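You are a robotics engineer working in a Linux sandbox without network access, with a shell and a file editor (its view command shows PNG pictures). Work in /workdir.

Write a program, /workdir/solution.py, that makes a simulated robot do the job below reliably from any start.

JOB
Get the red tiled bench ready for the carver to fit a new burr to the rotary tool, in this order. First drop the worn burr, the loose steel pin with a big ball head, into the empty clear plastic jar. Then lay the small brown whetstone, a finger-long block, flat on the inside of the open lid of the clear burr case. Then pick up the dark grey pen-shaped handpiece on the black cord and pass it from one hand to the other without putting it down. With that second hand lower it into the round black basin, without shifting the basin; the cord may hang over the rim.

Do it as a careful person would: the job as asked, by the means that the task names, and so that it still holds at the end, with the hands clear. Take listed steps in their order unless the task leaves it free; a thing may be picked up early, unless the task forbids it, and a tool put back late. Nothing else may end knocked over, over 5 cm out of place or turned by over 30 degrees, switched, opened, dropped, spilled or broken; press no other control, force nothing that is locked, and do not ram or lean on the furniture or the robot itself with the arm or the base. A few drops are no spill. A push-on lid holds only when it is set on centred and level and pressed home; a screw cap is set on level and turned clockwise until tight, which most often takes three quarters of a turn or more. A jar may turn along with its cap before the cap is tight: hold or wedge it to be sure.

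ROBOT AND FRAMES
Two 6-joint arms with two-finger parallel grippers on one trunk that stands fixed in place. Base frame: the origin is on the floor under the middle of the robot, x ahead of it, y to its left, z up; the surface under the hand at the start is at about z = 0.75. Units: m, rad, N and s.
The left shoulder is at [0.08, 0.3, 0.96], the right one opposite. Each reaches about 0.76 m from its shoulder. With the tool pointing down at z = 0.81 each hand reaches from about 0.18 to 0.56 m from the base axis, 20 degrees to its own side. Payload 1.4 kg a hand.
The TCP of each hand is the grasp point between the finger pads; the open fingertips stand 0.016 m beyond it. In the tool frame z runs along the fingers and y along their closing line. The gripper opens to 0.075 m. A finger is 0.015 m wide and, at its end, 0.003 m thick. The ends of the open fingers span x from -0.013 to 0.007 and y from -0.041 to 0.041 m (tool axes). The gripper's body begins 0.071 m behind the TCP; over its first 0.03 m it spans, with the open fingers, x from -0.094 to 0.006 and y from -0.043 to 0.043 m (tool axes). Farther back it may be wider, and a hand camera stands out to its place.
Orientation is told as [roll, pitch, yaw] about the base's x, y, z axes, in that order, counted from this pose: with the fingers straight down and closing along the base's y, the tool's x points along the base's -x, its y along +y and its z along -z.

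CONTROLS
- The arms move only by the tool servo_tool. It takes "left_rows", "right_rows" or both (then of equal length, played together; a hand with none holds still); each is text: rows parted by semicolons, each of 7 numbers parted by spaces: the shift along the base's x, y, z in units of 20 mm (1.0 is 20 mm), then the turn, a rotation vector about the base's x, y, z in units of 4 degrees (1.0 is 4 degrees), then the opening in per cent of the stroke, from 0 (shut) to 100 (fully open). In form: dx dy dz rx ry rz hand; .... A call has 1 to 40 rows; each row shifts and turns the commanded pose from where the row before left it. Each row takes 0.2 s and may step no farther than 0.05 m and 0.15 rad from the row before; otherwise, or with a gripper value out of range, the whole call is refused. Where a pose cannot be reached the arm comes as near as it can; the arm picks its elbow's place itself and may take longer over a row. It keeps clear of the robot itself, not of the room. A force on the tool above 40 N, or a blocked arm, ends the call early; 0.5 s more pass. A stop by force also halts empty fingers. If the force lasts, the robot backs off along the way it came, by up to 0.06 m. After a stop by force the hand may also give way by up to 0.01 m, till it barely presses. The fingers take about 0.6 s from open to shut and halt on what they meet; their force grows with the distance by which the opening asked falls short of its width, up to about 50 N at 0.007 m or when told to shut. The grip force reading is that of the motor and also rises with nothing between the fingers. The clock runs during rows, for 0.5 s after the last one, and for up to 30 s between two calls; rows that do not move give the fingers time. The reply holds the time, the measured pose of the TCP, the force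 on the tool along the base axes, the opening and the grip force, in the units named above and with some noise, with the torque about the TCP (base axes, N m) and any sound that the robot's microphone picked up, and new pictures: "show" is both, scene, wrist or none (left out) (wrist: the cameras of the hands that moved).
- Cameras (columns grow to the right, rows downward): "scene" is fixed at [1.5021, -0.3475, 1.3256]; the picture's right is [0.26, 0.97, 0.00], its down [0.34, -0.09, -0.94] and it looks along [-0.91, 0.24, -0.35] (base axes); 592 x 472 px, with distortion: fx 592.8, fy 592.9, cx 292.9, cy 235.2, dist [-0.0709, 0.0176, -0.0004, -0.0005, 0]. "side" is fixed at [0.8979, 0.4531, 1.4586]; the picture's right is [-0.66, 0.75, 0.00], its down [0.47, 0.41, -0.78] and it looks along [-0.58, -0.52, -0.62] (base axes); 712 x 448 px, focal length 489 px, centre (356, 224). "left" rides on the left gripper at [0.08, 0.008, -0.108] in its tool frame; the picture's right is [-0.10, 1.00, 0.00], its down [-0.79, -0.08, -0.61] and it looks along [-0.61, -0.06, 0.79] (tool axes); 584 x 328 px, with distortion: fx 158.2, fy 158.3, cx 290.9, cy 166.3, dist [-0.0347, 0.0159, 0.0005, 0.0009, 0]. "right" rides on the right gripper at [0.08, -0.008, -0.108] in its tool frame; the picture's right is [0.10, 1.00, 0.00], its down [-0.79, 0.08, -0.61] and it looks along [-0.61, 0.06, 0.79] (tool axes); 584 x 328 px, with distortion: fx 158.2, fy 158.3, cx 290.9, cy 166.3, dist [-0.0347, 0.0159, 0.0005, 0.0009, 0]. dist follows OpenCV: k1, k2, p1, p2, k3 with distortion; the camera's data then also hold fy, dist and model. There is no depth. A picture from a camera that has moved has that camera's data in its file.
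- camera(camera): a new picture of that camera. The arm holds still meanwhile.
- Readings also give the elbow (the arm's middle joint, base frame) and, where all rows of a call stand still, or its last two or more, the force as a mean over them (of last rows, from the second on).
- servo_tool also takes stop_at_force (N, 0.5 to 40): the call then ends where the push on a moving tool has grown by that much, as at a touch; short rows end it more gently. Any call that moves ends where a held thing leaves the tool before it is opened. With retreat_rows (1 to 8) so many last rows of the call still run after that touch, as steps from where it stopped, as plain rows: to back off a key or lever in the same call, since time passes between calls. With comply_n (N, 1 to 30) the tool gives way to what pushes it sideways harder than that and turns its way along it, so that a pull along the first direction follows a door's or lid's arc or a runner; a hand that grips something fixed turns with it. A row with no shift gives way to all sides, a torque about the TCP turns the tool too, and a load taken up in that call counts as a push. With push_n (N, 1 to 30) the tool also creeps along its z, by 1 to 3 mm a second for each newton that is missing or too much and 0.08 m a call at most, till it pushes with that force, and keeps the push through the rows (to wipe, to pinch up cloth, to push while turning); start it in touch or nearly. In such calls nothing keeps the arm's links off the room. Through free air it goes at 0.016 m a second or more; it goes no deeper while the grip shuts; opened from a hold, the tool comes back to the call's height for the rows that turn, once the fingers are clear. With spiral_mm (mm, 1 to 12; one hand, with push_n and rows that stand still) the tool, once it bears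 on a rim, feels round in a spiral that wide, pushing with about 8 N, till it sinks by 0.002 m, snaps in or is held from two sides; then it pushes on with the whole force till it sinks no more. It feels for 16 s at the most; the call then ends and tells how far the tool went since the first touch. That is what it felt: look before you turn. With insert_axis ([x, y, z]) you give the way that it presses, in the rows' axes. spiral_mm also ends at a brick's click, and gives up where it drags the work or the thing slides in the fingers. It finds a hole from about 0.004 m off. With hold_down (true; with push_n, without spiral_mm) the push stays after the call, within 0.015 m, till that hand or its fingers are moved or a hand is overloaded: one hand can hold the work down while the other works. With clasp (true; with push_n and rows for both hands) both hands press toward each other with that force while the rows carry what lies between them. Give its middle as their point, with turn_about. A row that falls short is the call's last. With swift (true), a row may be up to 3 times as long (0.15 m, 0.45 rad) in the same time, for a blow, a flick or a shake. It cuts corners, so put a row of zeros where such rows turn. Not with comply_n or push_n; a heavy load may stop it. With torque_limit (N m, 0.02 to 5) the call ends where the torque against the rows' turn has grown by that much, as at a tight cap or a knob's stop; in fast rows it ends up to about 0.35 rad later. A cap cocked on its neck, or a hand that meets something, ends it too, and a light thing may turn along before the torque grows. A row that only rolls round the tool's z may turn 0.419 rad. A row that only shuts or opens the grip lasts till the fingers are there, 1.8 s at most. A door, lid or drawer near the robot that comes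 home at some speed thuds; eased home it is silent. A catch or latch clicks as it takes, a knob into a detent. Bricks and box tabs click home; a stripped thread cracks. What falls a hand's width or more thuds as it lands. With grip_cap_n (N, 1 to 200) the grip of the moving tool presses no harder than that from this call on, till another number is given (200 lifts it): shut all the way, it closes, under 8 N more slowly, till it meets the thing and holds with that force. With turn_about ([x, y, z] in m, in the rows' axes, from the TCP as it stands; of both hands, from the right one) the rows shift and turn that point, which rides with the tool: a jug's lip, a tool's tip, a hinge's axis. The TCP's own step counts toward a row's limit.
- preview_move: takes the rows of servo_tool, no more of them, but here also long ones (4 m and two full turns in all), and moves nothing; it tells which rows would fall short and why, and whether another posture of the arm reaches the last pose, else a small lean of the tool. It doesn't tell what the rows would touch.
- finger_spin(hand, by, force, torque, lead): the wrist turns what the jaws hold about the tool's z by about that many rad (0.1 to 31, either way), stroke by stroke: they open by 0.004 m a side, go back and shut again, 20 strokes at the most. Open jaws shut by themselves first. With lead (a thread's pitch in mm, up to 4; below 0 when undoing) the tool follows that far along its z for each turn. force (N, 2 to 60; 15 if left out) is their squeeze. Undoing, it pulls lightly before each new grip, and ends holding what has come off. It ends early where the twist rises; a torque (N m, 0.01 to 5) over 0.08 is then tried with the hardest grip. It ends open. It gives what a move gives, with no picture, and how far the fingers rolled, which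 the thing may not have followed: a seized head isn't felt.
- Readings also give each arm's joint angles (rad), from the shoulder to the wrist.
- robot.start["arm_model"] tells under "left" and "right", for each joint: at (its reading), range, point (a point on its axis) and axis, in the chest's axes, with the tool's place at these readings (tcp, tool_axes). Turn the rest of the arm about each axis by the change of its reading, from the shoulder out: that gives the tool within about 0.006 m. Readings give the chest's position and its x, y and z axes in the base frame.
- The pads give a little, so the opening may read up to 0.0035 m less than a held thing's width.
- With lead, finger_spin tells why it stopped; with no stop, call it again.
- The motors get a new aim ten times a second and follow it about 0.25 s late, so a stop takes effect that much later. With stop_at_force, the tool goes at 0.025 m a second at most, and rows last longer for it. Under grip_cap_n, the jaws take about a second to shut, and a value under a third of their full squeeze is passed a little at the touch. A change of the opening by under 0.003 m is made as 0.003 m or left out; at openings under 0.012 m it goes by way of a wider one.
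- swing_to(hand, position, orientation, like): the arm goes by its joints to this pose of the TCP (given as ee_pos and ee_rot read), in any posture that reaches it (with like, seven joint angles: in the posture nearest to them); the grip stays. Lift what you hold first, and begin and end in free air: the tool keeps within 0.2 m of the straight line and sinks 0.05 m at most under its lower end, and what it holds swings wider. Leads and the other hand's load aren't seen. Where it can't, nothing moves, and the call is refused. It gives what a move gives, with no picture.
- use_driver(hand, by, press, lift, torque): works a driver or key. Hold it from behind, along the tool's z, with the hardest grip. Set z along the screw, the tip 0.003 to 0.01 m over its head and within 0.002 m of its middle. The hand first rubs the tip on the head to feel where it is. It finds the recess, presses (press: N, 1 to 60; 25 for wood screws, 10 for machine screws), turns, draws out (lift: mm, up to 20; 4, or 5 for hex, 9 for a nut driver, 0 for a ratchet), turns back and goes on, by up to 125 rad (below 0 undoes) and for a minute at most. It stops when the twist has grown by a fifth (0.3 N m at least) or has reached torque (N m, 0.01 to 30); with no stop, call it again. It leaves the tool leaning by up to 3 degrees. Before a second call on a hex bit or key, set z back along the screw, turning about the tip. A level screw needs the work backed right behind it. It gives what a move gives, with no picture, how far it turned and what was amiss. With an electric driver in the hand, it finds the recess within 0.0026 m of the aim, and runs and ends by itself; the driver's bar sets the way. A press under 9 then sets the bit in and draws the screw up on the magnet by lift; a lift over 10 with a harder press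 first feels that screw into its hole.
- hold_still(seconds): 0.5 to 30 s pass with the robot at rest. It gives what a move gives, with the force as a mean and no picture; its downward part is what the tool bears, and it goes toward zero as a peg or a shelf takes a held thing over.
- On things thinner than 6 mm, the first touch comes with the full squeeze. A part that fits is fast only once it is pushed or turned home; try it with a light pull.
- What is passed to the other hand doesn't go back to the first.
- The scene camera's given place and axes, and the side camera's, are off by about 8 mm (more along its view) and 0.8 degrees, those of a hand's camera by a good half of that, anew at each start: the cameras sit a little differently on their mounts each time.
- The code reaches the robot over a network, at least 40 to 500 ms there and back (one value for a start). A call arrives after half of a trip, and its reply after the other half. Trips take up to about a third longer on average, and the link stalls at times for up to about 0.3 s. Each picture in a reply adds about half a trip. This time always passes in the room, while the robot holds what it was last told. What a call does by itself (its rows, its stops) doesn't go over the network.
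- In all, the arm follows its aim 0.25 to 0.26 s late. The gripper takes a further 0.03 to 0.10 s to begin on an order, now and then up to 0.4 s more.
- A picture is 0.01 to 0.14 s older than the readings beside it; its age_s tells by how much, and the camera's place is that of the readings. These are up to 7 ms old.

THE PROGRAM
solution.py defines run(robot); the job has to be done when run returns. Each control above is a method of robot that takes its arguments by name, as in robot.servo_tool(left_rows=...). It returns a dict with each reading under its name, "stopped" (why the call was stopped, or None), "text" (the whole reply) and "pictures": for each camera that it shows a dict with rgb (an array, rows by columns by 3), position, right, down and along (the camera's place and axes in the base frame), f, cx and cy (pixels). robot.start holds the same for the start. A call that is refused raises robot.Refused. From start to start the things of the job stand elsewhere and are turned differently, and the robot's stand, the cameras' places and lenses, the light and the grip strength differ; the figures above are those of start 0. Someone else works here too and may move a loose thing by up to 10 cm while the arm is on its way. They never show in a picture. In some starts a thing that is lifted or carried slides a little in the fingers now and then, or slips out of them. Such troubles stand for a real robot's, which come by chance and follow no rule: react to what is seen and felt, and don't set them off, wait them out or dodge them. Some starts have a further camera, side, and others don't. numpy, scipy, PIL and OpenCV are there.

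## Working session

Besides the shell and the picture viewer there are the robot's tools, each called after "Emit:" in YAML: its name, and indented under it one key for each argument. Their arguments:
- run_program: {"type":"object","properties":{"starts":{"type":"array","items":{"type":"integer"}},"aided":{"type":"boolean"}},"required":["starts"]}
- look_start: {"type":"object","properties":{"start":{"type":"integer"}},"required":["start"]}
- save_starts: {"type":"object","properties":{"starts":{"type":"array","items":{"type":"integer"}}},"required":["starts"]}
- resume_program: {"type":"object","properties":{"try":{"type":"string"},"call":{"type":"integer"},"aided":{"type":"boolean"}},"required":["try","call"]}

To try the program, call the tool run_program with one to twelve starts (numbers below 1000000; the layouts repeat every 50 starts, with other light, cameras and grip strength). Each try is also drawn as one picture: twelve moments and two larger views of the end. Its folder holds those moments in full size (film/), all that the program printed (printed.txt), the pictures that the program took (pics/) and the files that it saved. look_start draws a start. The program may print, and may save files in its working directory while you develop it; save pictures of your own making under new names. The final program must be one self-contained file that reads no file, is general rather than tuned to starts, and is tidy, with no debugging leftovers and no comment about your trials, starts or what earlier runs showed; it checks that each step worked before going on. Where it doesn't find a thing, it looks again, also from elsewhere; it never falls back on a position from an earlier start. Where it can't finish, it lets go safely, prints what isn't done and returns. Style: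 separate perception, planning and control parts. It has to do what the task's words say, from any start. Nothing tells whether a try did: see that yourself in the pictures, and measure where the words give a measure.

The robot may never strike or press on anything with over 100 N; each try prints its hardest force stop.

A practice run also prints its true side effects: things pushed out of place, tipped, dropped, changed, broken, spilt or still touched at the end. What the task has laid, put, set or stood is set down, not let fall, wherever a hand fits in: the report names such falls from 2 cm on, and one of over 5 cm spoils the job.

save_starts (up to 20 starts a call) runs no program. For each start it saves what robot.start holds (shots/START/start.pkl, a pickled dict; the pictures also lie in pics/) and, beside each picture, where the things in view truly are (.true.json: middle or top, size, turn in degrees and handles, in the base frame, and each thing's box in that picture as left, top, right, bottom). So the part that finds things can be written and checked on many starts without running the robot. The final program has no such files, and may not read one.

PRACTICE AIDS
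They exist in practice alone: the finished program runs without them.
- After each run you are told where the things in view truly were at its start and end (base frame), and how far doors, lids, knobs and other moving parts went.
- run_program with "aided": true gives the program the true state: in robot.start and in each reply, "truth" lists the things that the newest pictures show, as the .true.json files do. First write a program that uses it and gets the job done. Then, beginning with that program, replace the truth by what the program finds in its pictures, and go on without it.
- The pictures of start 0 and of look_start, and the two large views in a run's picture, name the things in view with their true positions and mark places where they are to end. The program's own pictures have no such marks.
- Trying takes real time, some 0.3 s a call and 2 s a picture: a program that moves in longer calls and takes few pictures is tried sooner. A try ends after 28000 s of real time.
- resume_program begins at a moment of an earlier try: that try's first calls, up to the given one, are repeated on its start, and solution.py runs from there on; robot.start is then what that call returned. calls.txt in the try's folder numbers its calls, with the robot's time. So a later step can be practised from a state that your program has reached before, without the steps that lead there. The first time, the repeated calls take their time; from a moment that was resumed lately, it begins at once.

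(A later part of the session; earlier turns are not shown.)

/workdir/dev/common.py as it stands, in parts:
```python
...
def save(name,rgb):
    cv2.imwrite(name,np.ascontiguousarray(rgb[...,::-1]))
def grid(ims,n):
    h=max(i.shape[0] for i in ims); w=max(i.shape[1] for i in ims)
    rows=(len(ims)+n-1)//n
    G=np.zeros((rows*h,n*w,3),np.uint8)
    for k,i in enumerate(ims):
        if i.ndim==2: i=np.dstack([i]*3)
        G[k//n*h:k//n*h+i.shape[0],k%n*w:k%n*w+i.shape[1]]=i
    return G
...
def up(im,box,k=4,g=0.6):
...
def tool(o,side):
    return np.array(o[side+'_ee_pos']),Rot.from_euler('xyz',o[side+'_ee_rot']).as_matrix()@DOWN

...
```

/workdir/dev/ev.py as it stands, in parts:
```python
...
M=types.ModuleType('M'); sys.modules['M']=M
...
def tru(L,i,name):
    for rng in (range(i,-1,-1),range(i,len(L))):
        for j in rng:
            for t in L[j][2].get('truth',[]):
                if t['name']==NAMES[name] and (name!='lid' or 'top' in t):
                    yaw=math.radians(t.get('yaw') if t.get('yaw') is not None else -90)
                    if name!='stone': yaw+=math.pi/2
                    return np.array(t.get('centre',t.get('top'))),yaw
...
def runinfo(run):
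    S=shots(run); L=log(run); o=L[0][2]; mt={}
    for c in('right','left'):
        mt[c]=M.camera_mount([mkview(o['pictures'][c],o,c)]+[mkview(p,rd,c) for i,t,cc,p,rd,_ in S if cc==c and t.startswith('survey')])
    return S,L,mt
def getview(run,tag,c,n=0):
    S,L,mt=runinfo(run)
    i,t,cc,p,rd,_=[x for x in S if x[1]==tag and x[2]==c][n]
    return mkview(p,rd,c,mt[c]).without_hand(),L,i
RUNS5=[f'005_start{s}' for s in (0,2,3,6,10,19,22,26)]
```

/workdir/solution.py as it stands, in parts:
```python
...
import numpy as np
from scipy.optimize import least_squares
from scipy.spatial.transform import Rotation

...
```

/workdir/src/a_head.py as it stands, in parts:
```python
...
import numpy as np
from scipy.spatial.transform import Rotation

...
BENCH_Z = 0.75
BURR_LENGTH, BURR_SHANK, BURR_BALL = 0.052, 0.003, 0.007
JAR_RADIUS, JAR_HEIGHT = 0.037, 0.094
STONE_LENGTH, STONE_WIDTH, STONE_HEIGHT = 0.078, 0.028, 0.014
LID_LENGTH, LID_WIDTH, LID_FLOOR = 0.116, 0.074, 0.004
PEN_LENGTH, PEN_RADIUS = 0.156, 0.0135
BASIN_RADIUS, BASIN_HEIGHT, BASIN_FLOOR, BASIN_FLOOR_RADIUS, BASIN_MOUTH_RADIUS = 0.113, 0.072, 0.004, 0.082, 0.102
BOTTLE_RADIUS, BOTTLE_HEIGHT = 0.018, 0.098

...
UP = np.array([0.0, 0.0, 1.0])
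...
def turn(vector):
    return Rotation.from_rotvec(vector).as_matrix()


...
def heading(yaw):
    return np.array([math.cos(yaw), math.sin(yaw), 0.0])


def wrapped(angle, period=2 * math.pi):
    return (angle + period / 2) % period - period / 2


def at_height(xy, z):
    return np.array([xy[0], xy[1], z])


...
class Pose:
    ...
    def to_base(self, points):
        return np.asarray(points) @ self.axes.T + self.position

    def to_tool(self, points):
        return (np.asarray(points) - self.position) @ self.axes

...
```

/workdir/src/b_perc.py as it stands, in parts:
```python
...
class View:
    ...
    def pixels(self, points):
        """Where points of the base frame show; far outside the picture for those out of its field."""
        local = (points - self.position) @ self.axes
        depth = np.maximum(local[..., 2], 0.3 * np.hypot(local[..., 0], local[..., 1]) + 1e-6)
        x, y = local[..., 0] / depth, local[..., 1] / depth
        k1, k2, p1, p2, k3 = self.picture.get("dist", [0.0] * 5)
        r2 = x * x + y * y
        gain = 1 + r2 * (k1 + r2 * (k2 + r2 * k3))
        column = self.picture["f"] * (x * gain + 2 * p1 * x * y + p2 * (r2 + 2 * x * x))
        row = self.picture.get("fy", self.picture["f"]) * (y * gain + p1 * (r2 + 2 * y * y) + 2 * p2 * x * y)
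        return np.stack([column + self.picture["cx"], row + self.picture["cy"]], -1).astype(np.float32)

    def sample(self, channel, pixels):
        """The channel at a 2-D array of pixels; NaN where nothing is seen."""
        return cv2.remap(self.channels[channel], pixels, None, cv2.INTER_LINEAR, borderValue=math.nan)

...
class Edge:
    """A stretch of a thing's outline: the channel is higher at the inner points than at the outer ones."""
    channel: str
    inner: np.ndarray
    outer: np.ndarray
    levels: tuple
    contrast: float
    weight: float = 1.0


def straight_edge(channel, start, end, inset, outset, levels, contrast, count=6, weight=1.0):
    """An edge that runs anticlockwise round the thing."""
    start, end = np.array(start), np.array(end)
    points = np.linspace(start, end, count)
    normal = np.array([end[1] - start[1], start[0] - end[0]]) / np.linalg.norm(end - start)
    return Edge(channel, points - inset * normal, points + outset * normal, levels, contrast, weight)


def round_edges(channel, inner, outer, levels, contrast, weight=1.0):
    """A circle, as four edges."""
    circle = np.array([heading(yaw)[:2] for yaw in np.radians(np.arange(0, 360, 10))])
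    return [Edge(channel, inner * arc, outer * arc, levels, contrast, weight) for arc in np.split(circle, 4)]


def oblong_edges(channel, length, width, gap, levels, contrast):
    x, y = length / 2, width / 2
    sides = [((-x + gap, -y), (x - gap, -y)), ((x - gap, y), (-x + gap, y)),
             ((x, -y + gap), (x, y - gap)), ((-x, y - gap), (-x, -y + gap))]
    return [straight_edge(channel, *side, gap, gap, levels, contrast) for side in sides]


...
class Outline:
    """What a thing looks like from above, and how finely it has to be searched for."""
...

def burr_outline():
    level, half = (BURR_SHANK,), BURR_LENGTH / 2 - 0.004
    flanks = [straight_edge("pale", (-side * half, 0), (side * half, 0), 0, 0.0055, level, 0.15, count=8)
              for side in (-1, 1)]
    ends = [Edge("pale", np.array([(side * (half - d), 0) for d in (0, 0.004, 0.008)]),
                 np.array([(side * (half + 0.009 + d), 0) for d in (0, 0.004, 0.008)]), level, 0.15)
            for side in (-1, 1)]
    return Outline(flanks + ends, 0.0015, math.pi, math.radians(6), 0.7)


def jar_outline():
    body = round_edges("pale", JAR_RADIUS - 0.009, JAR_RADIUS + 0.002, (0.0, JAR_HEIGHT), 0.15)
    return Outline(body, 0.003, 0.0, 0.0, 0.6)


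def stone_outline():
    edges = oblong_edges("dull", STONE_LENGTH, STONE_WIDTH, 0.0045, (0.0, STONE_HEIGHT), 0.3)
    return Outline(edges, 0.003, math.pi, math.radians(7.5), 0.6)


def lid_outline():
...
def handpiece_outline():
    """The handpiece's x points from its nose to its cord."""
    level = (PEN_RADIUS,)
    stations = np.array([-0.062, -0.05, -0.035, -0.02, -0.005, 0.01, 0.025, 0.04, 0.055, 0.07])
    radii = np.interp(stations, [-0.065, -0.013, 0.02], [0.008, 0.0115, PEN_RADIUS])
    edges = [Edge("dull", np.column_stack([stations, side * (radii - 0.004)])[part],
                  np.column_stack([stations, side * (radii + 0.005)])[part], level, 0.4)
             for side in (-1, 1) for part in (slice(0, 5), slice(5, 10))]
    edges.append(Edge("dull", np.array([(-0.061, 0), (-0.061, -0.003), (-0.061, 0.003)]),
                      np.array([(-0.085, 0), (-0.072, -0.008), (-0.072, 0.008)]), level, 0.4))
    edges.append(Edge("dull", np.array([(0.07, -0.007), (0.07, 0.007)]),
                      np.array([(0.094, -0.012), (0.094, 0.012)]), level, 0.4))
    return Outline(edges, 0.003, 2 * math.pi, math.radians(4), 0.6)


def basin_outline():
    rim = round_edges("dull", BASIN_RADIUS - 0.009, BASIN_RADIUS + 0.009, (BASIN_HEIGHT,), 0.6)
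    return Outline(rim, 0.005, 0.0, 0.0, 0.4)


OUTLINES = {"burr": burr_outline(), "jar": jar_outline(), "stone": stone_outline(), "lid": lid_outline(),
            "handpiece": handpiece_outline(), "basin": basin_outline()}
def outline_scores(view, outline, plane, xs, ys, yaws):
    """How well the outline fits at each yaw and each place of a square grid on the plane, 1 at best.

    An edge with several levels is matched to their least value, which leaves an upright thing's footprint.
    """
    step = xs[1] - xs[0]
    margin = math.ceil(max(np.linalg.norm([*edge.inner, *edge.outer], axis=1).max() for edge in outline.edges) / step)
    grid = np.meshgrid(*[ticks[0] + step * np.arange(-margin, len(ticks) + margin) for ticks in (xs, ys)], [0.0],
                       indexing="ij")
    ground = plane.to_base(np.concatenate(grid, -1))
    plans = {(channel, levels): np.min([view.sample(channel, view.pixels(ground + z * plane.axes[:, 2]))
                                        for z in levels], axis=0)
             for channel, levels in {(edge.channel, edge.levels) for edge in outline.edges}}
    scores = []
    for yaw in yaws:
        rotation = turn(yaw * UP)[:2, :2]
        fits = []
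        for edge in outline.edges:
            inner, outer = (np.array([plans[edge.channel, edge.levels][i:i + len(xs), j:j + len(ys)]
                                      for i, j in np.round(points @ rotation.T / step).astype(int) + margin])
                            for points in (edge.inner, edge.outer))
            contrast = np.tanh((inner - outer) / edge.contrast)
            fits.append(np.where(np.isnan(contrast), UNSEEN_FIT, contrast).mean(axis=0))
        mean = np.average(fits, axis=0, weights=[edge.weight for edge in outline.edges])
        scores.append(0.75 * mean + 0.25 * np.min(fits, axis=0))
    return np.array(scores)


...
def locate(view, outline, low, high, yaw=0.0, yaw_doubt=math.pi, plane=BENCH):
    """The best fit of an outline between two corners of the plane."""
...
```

View /tmp/g1.png

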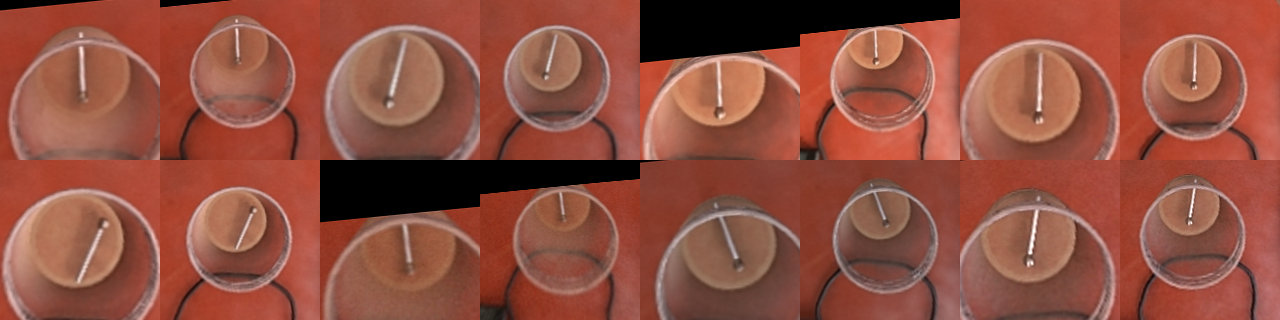

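```bash
cd /workdir && python - <<'E'
s=open('src/a_head.py').read()
s=s.replace("from scipy.spatial.transform","from scipy.optimize import least_squares\nfrom scipy.spatial.transform")
s=s.replace("JAR_RADIUS, JAR_HEIGHT = 0.037, 0.094","JAR_RADIUS, JAR_HEIGHT = 0.04, 0.094")
s=s.replace("PEN_LENGTH, PEN_RADIUS = 0.156, 0.0135\n","PEN_LENGTH, PEN_RADIUS = 0.156, 0.0135\nPEN_PROFILE = ([-0.065, -0.013, 0.015, 0.025], [0.008, 0.0115, 0.0125, PEN_RADIUS])\n")
open('src/a_head.py','w').write(s)
s=open('src/b_perc.py').read()
s=s.replace("row + self.picture[\"cy\"]], -1).astype(np.float32)","row + self.picture[\"cy\"]], -1)")
s=s.replace("cv2.remap(self.channels[channel], pixels, None,","cv2.remap(self.channels[channel], pixels.astype(np.float32), None,")
s=s.replace("    contrast: float\n    weight: float = 1.0\n","    contrast: float\n    bias: float = 0.0\n")
s=s.replace(", count=6, weight=1.0):",", count=6):").replace("levels, contrast, weight)\n\n\ndef round_edges(channel, inner, outer, levels, contrast, weight=1.0):","levels, contrast)\n\n\ndef round_edges(channel, inner, outer, levels, contrast):").replace("levels, contrast, weight) for arc","levels, contrast) for arc")
s=s.replace("np.tanh((inner - outer) / edge.contrast)","np.tanh((inner - outer + edge.bias) / edge.contrast)")
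s=s.replace('''        mean = np.average(fits, axis=0, weights=[edge.weight for edge in outline.edges])
        scores.append(0.75 * mean + 0.25 * np.min(fits, axis=0))''','''        scores.append(0.75 * np.mean(fits, axis=0) + 0.25 * np.min(fits, axis=0))''')
a=s.index('def burr_outline'); b=s.index('def stone_outline')
s=s[:a]+'''def burr_outline():
    """A thin line that stops at both ends, unlike the joints between the tiles."""
    level, half = (BURR_SHANK,), BURR_LENGTH / 2 - 0.004
    edges = []
    for side in (-1, 1):
        edges.append(straight_edge("pale", (-side * half, 0), (side * half, 0), 0, 0.0055, level, 0.15, count=8))
        end = np.array([(side * (half - d), 0) for d in (0, 0.004, 0.008)])
        beyond = end + (side * 0.017, 0)
        edges.append(Edge("pale", end, beyond, level, 0.15))
        beside = np.vstack([beyond + (0, 0.009), beyond - (0, 0.009)])
        edges.append(Edge("pale", beside, np.vstack([beyond, beyond]), level, 0.08, bias=0.14))
    return Outline(edges, 0.0015, math.pi, math.radians(6), 0.7)


def jar_outline():
    body = round_edges("pale", JAR_RADIUS - 0.013, JAR_RADIUS + 0.007, (0.0, JAR_HEIGHT), 0.2)
    return Outline(body, 0.003, 0.0, 0.0, 0.6)


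'''+s[b:]
s=s.replace("np.interp(stations, [-0.065, -0.013, 0.02], [0.008, 0.0115, PEN_RADIUS])","np.interp(stations, *PEN_PROFILE)")
s=s.replace("BASIN_RADIUS - 0.009, BASIN_RADIUS + 0.009","BASIN_RADIUS - 0.016, BASIN_RADIUS + 0.016")
s+='''

def fit_contour(view, channel, points, normals, guess, doubts, reaches):
    """Moves a guessed pose until a flat contour lies on the picture's edges.

    doubts tell how far the guess may be off, as shifts and turns in its own axes; each round looks for
    edges within its reach. Returns the pose and the share of the contour that agrees with it.
    """
    def moved(change):
        return Pose(guess.to_base(change[:3] * doubts[:3]), guess.axes @ turn(change[3:] * doubts[3:]))

    def misses(change):
        return strength * ((view.pixels(moved(change).to_base(points)) - found) * across).sum(axis=1)

    change = np.zeros(6)
    for reach in reaches:
        pose = moved(change)
        steps = np.linspace(-1, 1, 61)
        pixels = view.pixels(pose.to_base(points[:, None] + reach * steps[:, None] * normals[:, None]))
        profile = view.sample(channel, pixels)
        drop = np.nan_to_num(profile[:, :-10] - profile[:, 10:])
        best = (drop * (1 - 0.5 * steps[5:-5] ** 2)).argmax(axis=1)
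        found = pixels[np.arange(len(points)), best + 5]
        strength = np.clip(drop.max(axis=1) / 0.2, 0, 1) * np.isfinite(profile[:, 15:-15]).all(axis=1)
        tangent = view.pixels(pose.to_base(points + 0.001 * np.cross(UP, normals))) - pixels[:, 30]
        across = tangent[:, ::-1] * (1, -1) / np.linalg.norm(tangent, axis=1, keepdims=True)
        change = least_squares(lambda c: np.concatenate([np.arcsinh(misses(c) / 0.7), c]), change).x
    return moved(change), float(np.mean((strength > 0.5) & (np.abs(misses(change)) < 1.5)))


def fit_rim(view, name, thing):
    """The middle of the mouth of the jar or the basin, in space."""
    channel, radius, height, reaches = {"jar": ("pale", JAR_RADIUS, JAR_HEIGHT, (0.012, 0.008, 0.006)),
                                        "basin": ("dull", BASIN_RADIUS, BASIN_HEIGHT, (0.03, 0.02, 0.012))}[name]
    normals = np.array([heading(yaw) for yaw in np.radians(np.arange(0, 360, 6))])
    guess = Pose(at_height(thing.xy, BENCH_Z + height), np.eye(3))
    if name == "basin":
        to_camera = view.position - guess.to_base(radius * normals)
        normals = normals[(to_camera * (normals - 0.35 * UP)).sum(axis=1) < 0]
    pose, share = fit_contour(view, channel, radius * normals, normals, guess,
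                              np.array([0.02, 0.02, 0.01, 0.06, 0.06, 0.01]), reaches)
    return pose.position, share
'''
open('src/b_perc.py','w').write(s)
E
cat > /tmp/a.py <<'E'
import sys; sys.path.insert(0,'/workdir/dev')
from ev import *
tests=[('burr','survey1','right'),('burr','burr touch','right'),('burr','survey1','left'),('burr','survey2','left'),('burr','jar check','right'),('jar','survey1','right'),('jar','survey2','right'),('jar','jar far','right'),('jar','jar near','right'),('jar','survey2','left'),('handpiece','survey2','right'),('handpiece','pen far','right'),('handpiece','pen near','right'),('basin','survey2','right'),('basin','survey2','left'),('basin','basin far','left'),('basin','basin check','left')]
for name,tag,c in tests:
    out=[];out2=[]
    for run in RUNS5:
        v,L,i=getview(run,tag,c); T,yaw=tru(L,i,name)
        kw=dict(yaw_doubt=1.3) if name=='handpiece' else {}
        if tag.startswith('survey'): th=M.locate(v,M.OUTLINES[name],(0.22,-0.5 if c=='right' else -0.15),(0.7,0.15 if c=='right' else 0.55),**kw)
        else: th=M.locate(v,M.OUTLINES[name],T[:2]-0.12,T[:2]+0.12,**kw)
        per=M.OUTLINES[name].period; e=(th.xy-T[:2])*1000
        out.append(f'{e[0]:4.0f}{e[1]:4.0f}{(math.degrees(M.wrapped(th.yaw-yaw,per)) if per else 0):4.0f} {th.score:.2f}')
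        if name in('jar','basin') and not tag.startswith('survey'):
            p,sh=M.fit_rim(v,name,th); e=(p-[*T[:2],0.844 if name=='jar' else 0.822])*1000
            out2.append(f'{e[0]:4.0f}{e[1]:4.0f}{e[2]:4.0f} {sh:.2f}')
    print(f'{name[:4]:4s} {tag[-7:]:7s}{c[0]}','|'.join(out))
    if out2: print('     rim     ','|'.join(out2))
E
time python /tmp/a.py
```

```text
burr survey1r  -10  -3   2 0.98|  -4   1   5 0.99|  -0 -10   2 0.96|   7   6   6 0.98|   2  -1   4 0.97|   2  -0  -1 0.94|   9   8   0 0.95| -12  -3   9 0.97
burr r touchr   -2  -1   2 0.96|  -2   2   1 0.94|  -0   3  -1 0.89| -42 -96  42 0.82| -44 -98  42 0.79|  -0   3  -3 0.97|  -3   2  -2 0.92|  -0   1   6 0.86
burr survey1l  -12 451  42 0.75|  -4 453  43 0.78|  27  -1   5 0.94| -69 414  47 0.75| -12  22  -2 0.98|-149  24  78 0.83|   2  17   2 0.95|  26 -19   4 0.95
burr survey2l  116 334  43 0.73| 126 335  43 0.78|  27 -16   2 0.95| 304 582  -0 0.77| 121 345  40 0.74| -16  27  -6 0.92| 114 337  46 0.72|  44 397 -65 0.77
burr r checkr   32  63   2 0.90| -25  31  74 0.93|  29  66  11 0.91|   6  42  38 0.94|   1  43  35 0.93|  24  66  21 0.91|  44  69 -27 0.90|  -4  -8   5 0.87
jar  survey1r  -12  -5   0 0.58|   4  -5   0 0.80| -97 392   0 0.68|  15   2   0 0.66|   5   5   0 0.70|-289 209   0 0.53|   3   6   0 0.66|-100 434   0 0.58
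jar  survey2r   -4  -5   0 0.99|  16  -9   0 0.83|   3 -16   0 0.78|  24  -4   0 0.98|  10  -5   0 0.95| -13  -1   0 0.85|   6   4   0 0.96|  10 -10   0 0.97
jar  jar farr   -4   2   0 0.88|   3  -0   0 0.77|   5  -3   0 0.85|   7  -3   0 0.76|   4  -3   0 0.77|   8   2   0 0.86|   6   5   0 0.72|  -1  -2   0 0.78
     rim        -5  -0  -1 0.73|  -3  -2   2 0.80|  -3  -2  -0 0.87|   3  -4   1 0.75|  -2  -2   1 0.82|  -2  -0   1 0.75|  -2   1  -0 0.83|  -4  -2  -1 0.75
jar  ar nearr   -6   1   0 0.79|   5  -3   0 0.63|   4  -1   0 0.57|  14 -13   0 0.56|   7  -1   0 0.63|   6   3   0 0.71|  10   9   0 0.59|   5  -4   0 0.60
     rim        -2  -1  -3 0.57|  -1  -3   2 0.60|  -1   0   1 0.70|   3  -5   7 0.57|  -0   1   2 0.65|  -1  -1   1 0.47|  -1   2   2 0.32|  -1  -2  -1 0.55
jar  survey2l    6 579   0 0.59| 141 617   0 0.66|   4 563   0 0.60| 219 900   0 0.67| 154 777   0 0.62|   7 576   0 0.74| 113 598   0 0.60|   8 558   0 0.54
hand survey2r   -9  -3  -1 0.92|  -1  -3   4 0.86|  -0 -11  -1 0.85|  10   1   3 0.92|   7  -4   0 0.83|  -2  -2  -3 0.89|   3   5  -2 0.78|  -5  -4   5 0.88
hand pen farr   -6   0  -0 0.92|  -6   1   3 0.91|  14  -1   1 0.80|   4   5   3 0.91|  -3   2  -1 0.91|   2   5  -2 0.84|  -4   9  -1 0.89|  -3  -2   5 0.88
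hand en nearr   -1  -1   0 0.86|  -5  -2   4 0.86|  37  -1   4 0.80|   3   1   3 0.92|  -1   1  -1 0.89|  37   1   2 0.70|  -2   5  -1 0.83|  -6  -4   6 0.84
basi survey2r   -2 -12   0 0.92|  -6 -12   0 0.60| -14 -27   0 0.79|   2  -3   0 0.56|   1 -24   0 0.54|   9   3   0 0.71|  40  35   0 0.59| -33 -27   0 0.66
basi survey2l    3   8   0 0.82|  14  13   0 0.75|  14   0   0 0.83|   8 -19   0 0.68|  -4  14   0 0.70| -18  20   0 0.74|   6   9   0 0.82|  15 -10   0 0.83
basi sin farl    6  -5   0 0.76|   6  -8   0 0.80|   8  -7   0 0.74| -33   6   0 0.54|   7   5   0 0.74|   6  -3   0 0.78|   4  -1   0 0.71|   6 -12   0 0.74
     rim        -1  -1   2 0.78|   1  -4   5 0.75|  -3  -1   4 0.73|  -7  11 -13 0.80|   0   6  -2 0.73|  -0   1   0 0.78|  -1   4   0 0.65|  -4  -3   5 0.76
basi n checkl    4  -3   0 0.77|  13  -9   0 0.90|  10 -10   0 0.75| -15  -0   0 0.77|   1   7   0 0.83|  -1   5   0 0.71|   1   3   0 0.75|  10 -12   0 0.80
     rim        -2  -0  -2 0.70|   3  -4  -0 0.85|  -0  -4   3 0.70| -10   4  -5 0.82|  -3   7  -4 0.87|  -0   3  -5 0.70|  -2   3  -4 0.70|  -0  -7   4 0.73
real	0m14.983s
user	0m14.050s
sys	0m1.238s
```

```bash
cd /workdir && cat >> src/b_perc.py <<'E'


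def nose_outline():
    """The front half of the handpiece, about a plane through its axis."""
    whole = handpiece_outline()
    edges = [Edge("dull", edge.inner, edge.outer, (0.0,), edge.contrast) for edge in whole.edges[0:5:2]]
    return Outline(edges, 0.002, 2 * math.pi, math.radians(4), 0.55)


def sight_handpiece(view, guess, radius, yaw_doubt, depth_doubt):
    """The pose of the handpiece in the air, near a guess whose z faces the camera; None if not seen."""
    outline = nose_outline()
    match = locate(view, outline, (-radius, -radius), (radius, radius), 0.0, yaw_doubt, plane=guess)
    if match.score < outline.least_score:
        return None
    guess = Pose(guess.to_base(at_height(match.xy, 0.0)), guess.axes @ turn(match.yaw * UP))
    stations = np.arange(-0.061, 0.014, 0.004)
    points = [(s, side * np.interp(s, *PEN_PROFILE), 0) for side in (-1, 1) for s in stations]
    normals = [(0, side, 0) for side in (-1, 1) for _ in stations]
    points += [(-0.065, y, 0.006) for y in (-0.003, -0.001, 0.001, 0.003)]
    normals += [(-1, 0, 0)] * 4
    pose, share = fit_contour(view, "dull", np.array(points), np.array(normals, float), guess,
                              np.array([0.02, 0.02, depth_doubt, 0.001, 0.06, 0.1]), (0.008, 0.006, 0.005))
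    return pose if share > 0.4 else None
E
cat > /tmp/b.py <<'E'
import sys; sys.path.insert(0,'/workdir/dev')
from ev import *
ims=[]
for run in RUNS5:
    out=[]
    for tag in('take far','take near','take around','take done'):
        v,L,i=getview(run,tag,'left'); S=runinfo(run)[0]
        rd=[x for x in S if x[0]==i][0][4]; R=M.Pose(*tool(rd,'right'))
        if tag!='take done':
            rdh=[x for x in S if x[1]=='pen held'][0][4]; H=M.Pose(*tool(rdh,'right'))
            ax=R.axes@H.axes.T@np.array([1.,0,0]); mid=R.to_base([-0.003,0,0.004])-0.045*ax
            z=-v.pose.axes[:,2]; z=z-ax*(z@ax); z/=np.linalg.norm(z); guess=M.Pose(mid,np.column_stack([ax,np.cross(z,ax),z]))
        else: guess=M.Pose(v.pose.to_base([-0.039,0,0]),v.pose.axes@M.DOWN)
        P=M.sight_handpiece(v,guess,0.04,0.5,0.015)
        im=v.picture['rgb'].copy()
        if P is None: out.append('none'); ims.append(up(im,(230,50,350,230),k=2)); continue
        g=P.to_base([-0.036,0,0]); a=[x for x in S if x[1]=='take around'][0][4]; A=M.Pose(*tool(a,'left')) if tag!='take done' else v.pose
        d=P.axes[:,0]@A.axes
        out.append('%4.0f%4.0f%4.0f y%3.0f p%3.0f'%(*(A.to_tool(g)*1000),math.degrees(d[1]),math.degrees(d[2])))
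        im=up(im,(230,50,350,230),k=2)
        st=np.arange(-0.065,0.08,0.008)
        pts=[(s,sd*np.interp(s,*M.PEN_PROFILE),0) for sd in(-1,1) for s in st]+[(-0.065,0,0.006),(-0.078,0,0),(-0.013,0,0.012),(0.015,0,0.012)]
        for u,w in v.pixels(P.to_base(pts)): cv2.circle(im,(int((u-229.5)*2),int((w-49.5)*2)),1,(0,255,0),-1)
        ims.append(im)
    print(run[9:].rjust(2),' | '.join(out))
save('/tmp/g1.png',grid([ims[k] for k in range(32) if k%4 in(1,2)],8))
E
python /tmp/b.py
```

```text
 0    5  -3  11 y -0 p  1 |    3  -4   8 y -0 p -0 |    3  -4   4 y  0 p -4 | none
 2   21 -11  47 y -3 p  4 |    2 -11   6 y  1 p  1 |    2 -12   6 y  2 p  1 | none
 3    8 -14   9 y  5 p  1 |    6 -14  10 y  5 p  0 |    6 -14   6 y  6 p -3 | none
 6   -9   9 -17 y  7 p  4 |  -16   7   6 y 11 p  5 |    6   3 -18 y 14 p  4 | none
10   20   8  48 y -3 p  3 |   -3   1  18 y -1 p -1 |   -2  -1  13 y  0 p  1 | none
19    1   5  24 y -2 p  1 |    2   3  19 y -2 p -1 |    2   2  20 y -2 p -1 | none
22    1  16  13 y  1 p  1 |    0  14  12 y  1 p  1 |    7  13  20 y  1 p -4 | none
26    7 -18  -6 y  5 p  2 |    6 -16  -7 y  5 p  1 |   34 -13 -39 y 13 p  7 | none
```

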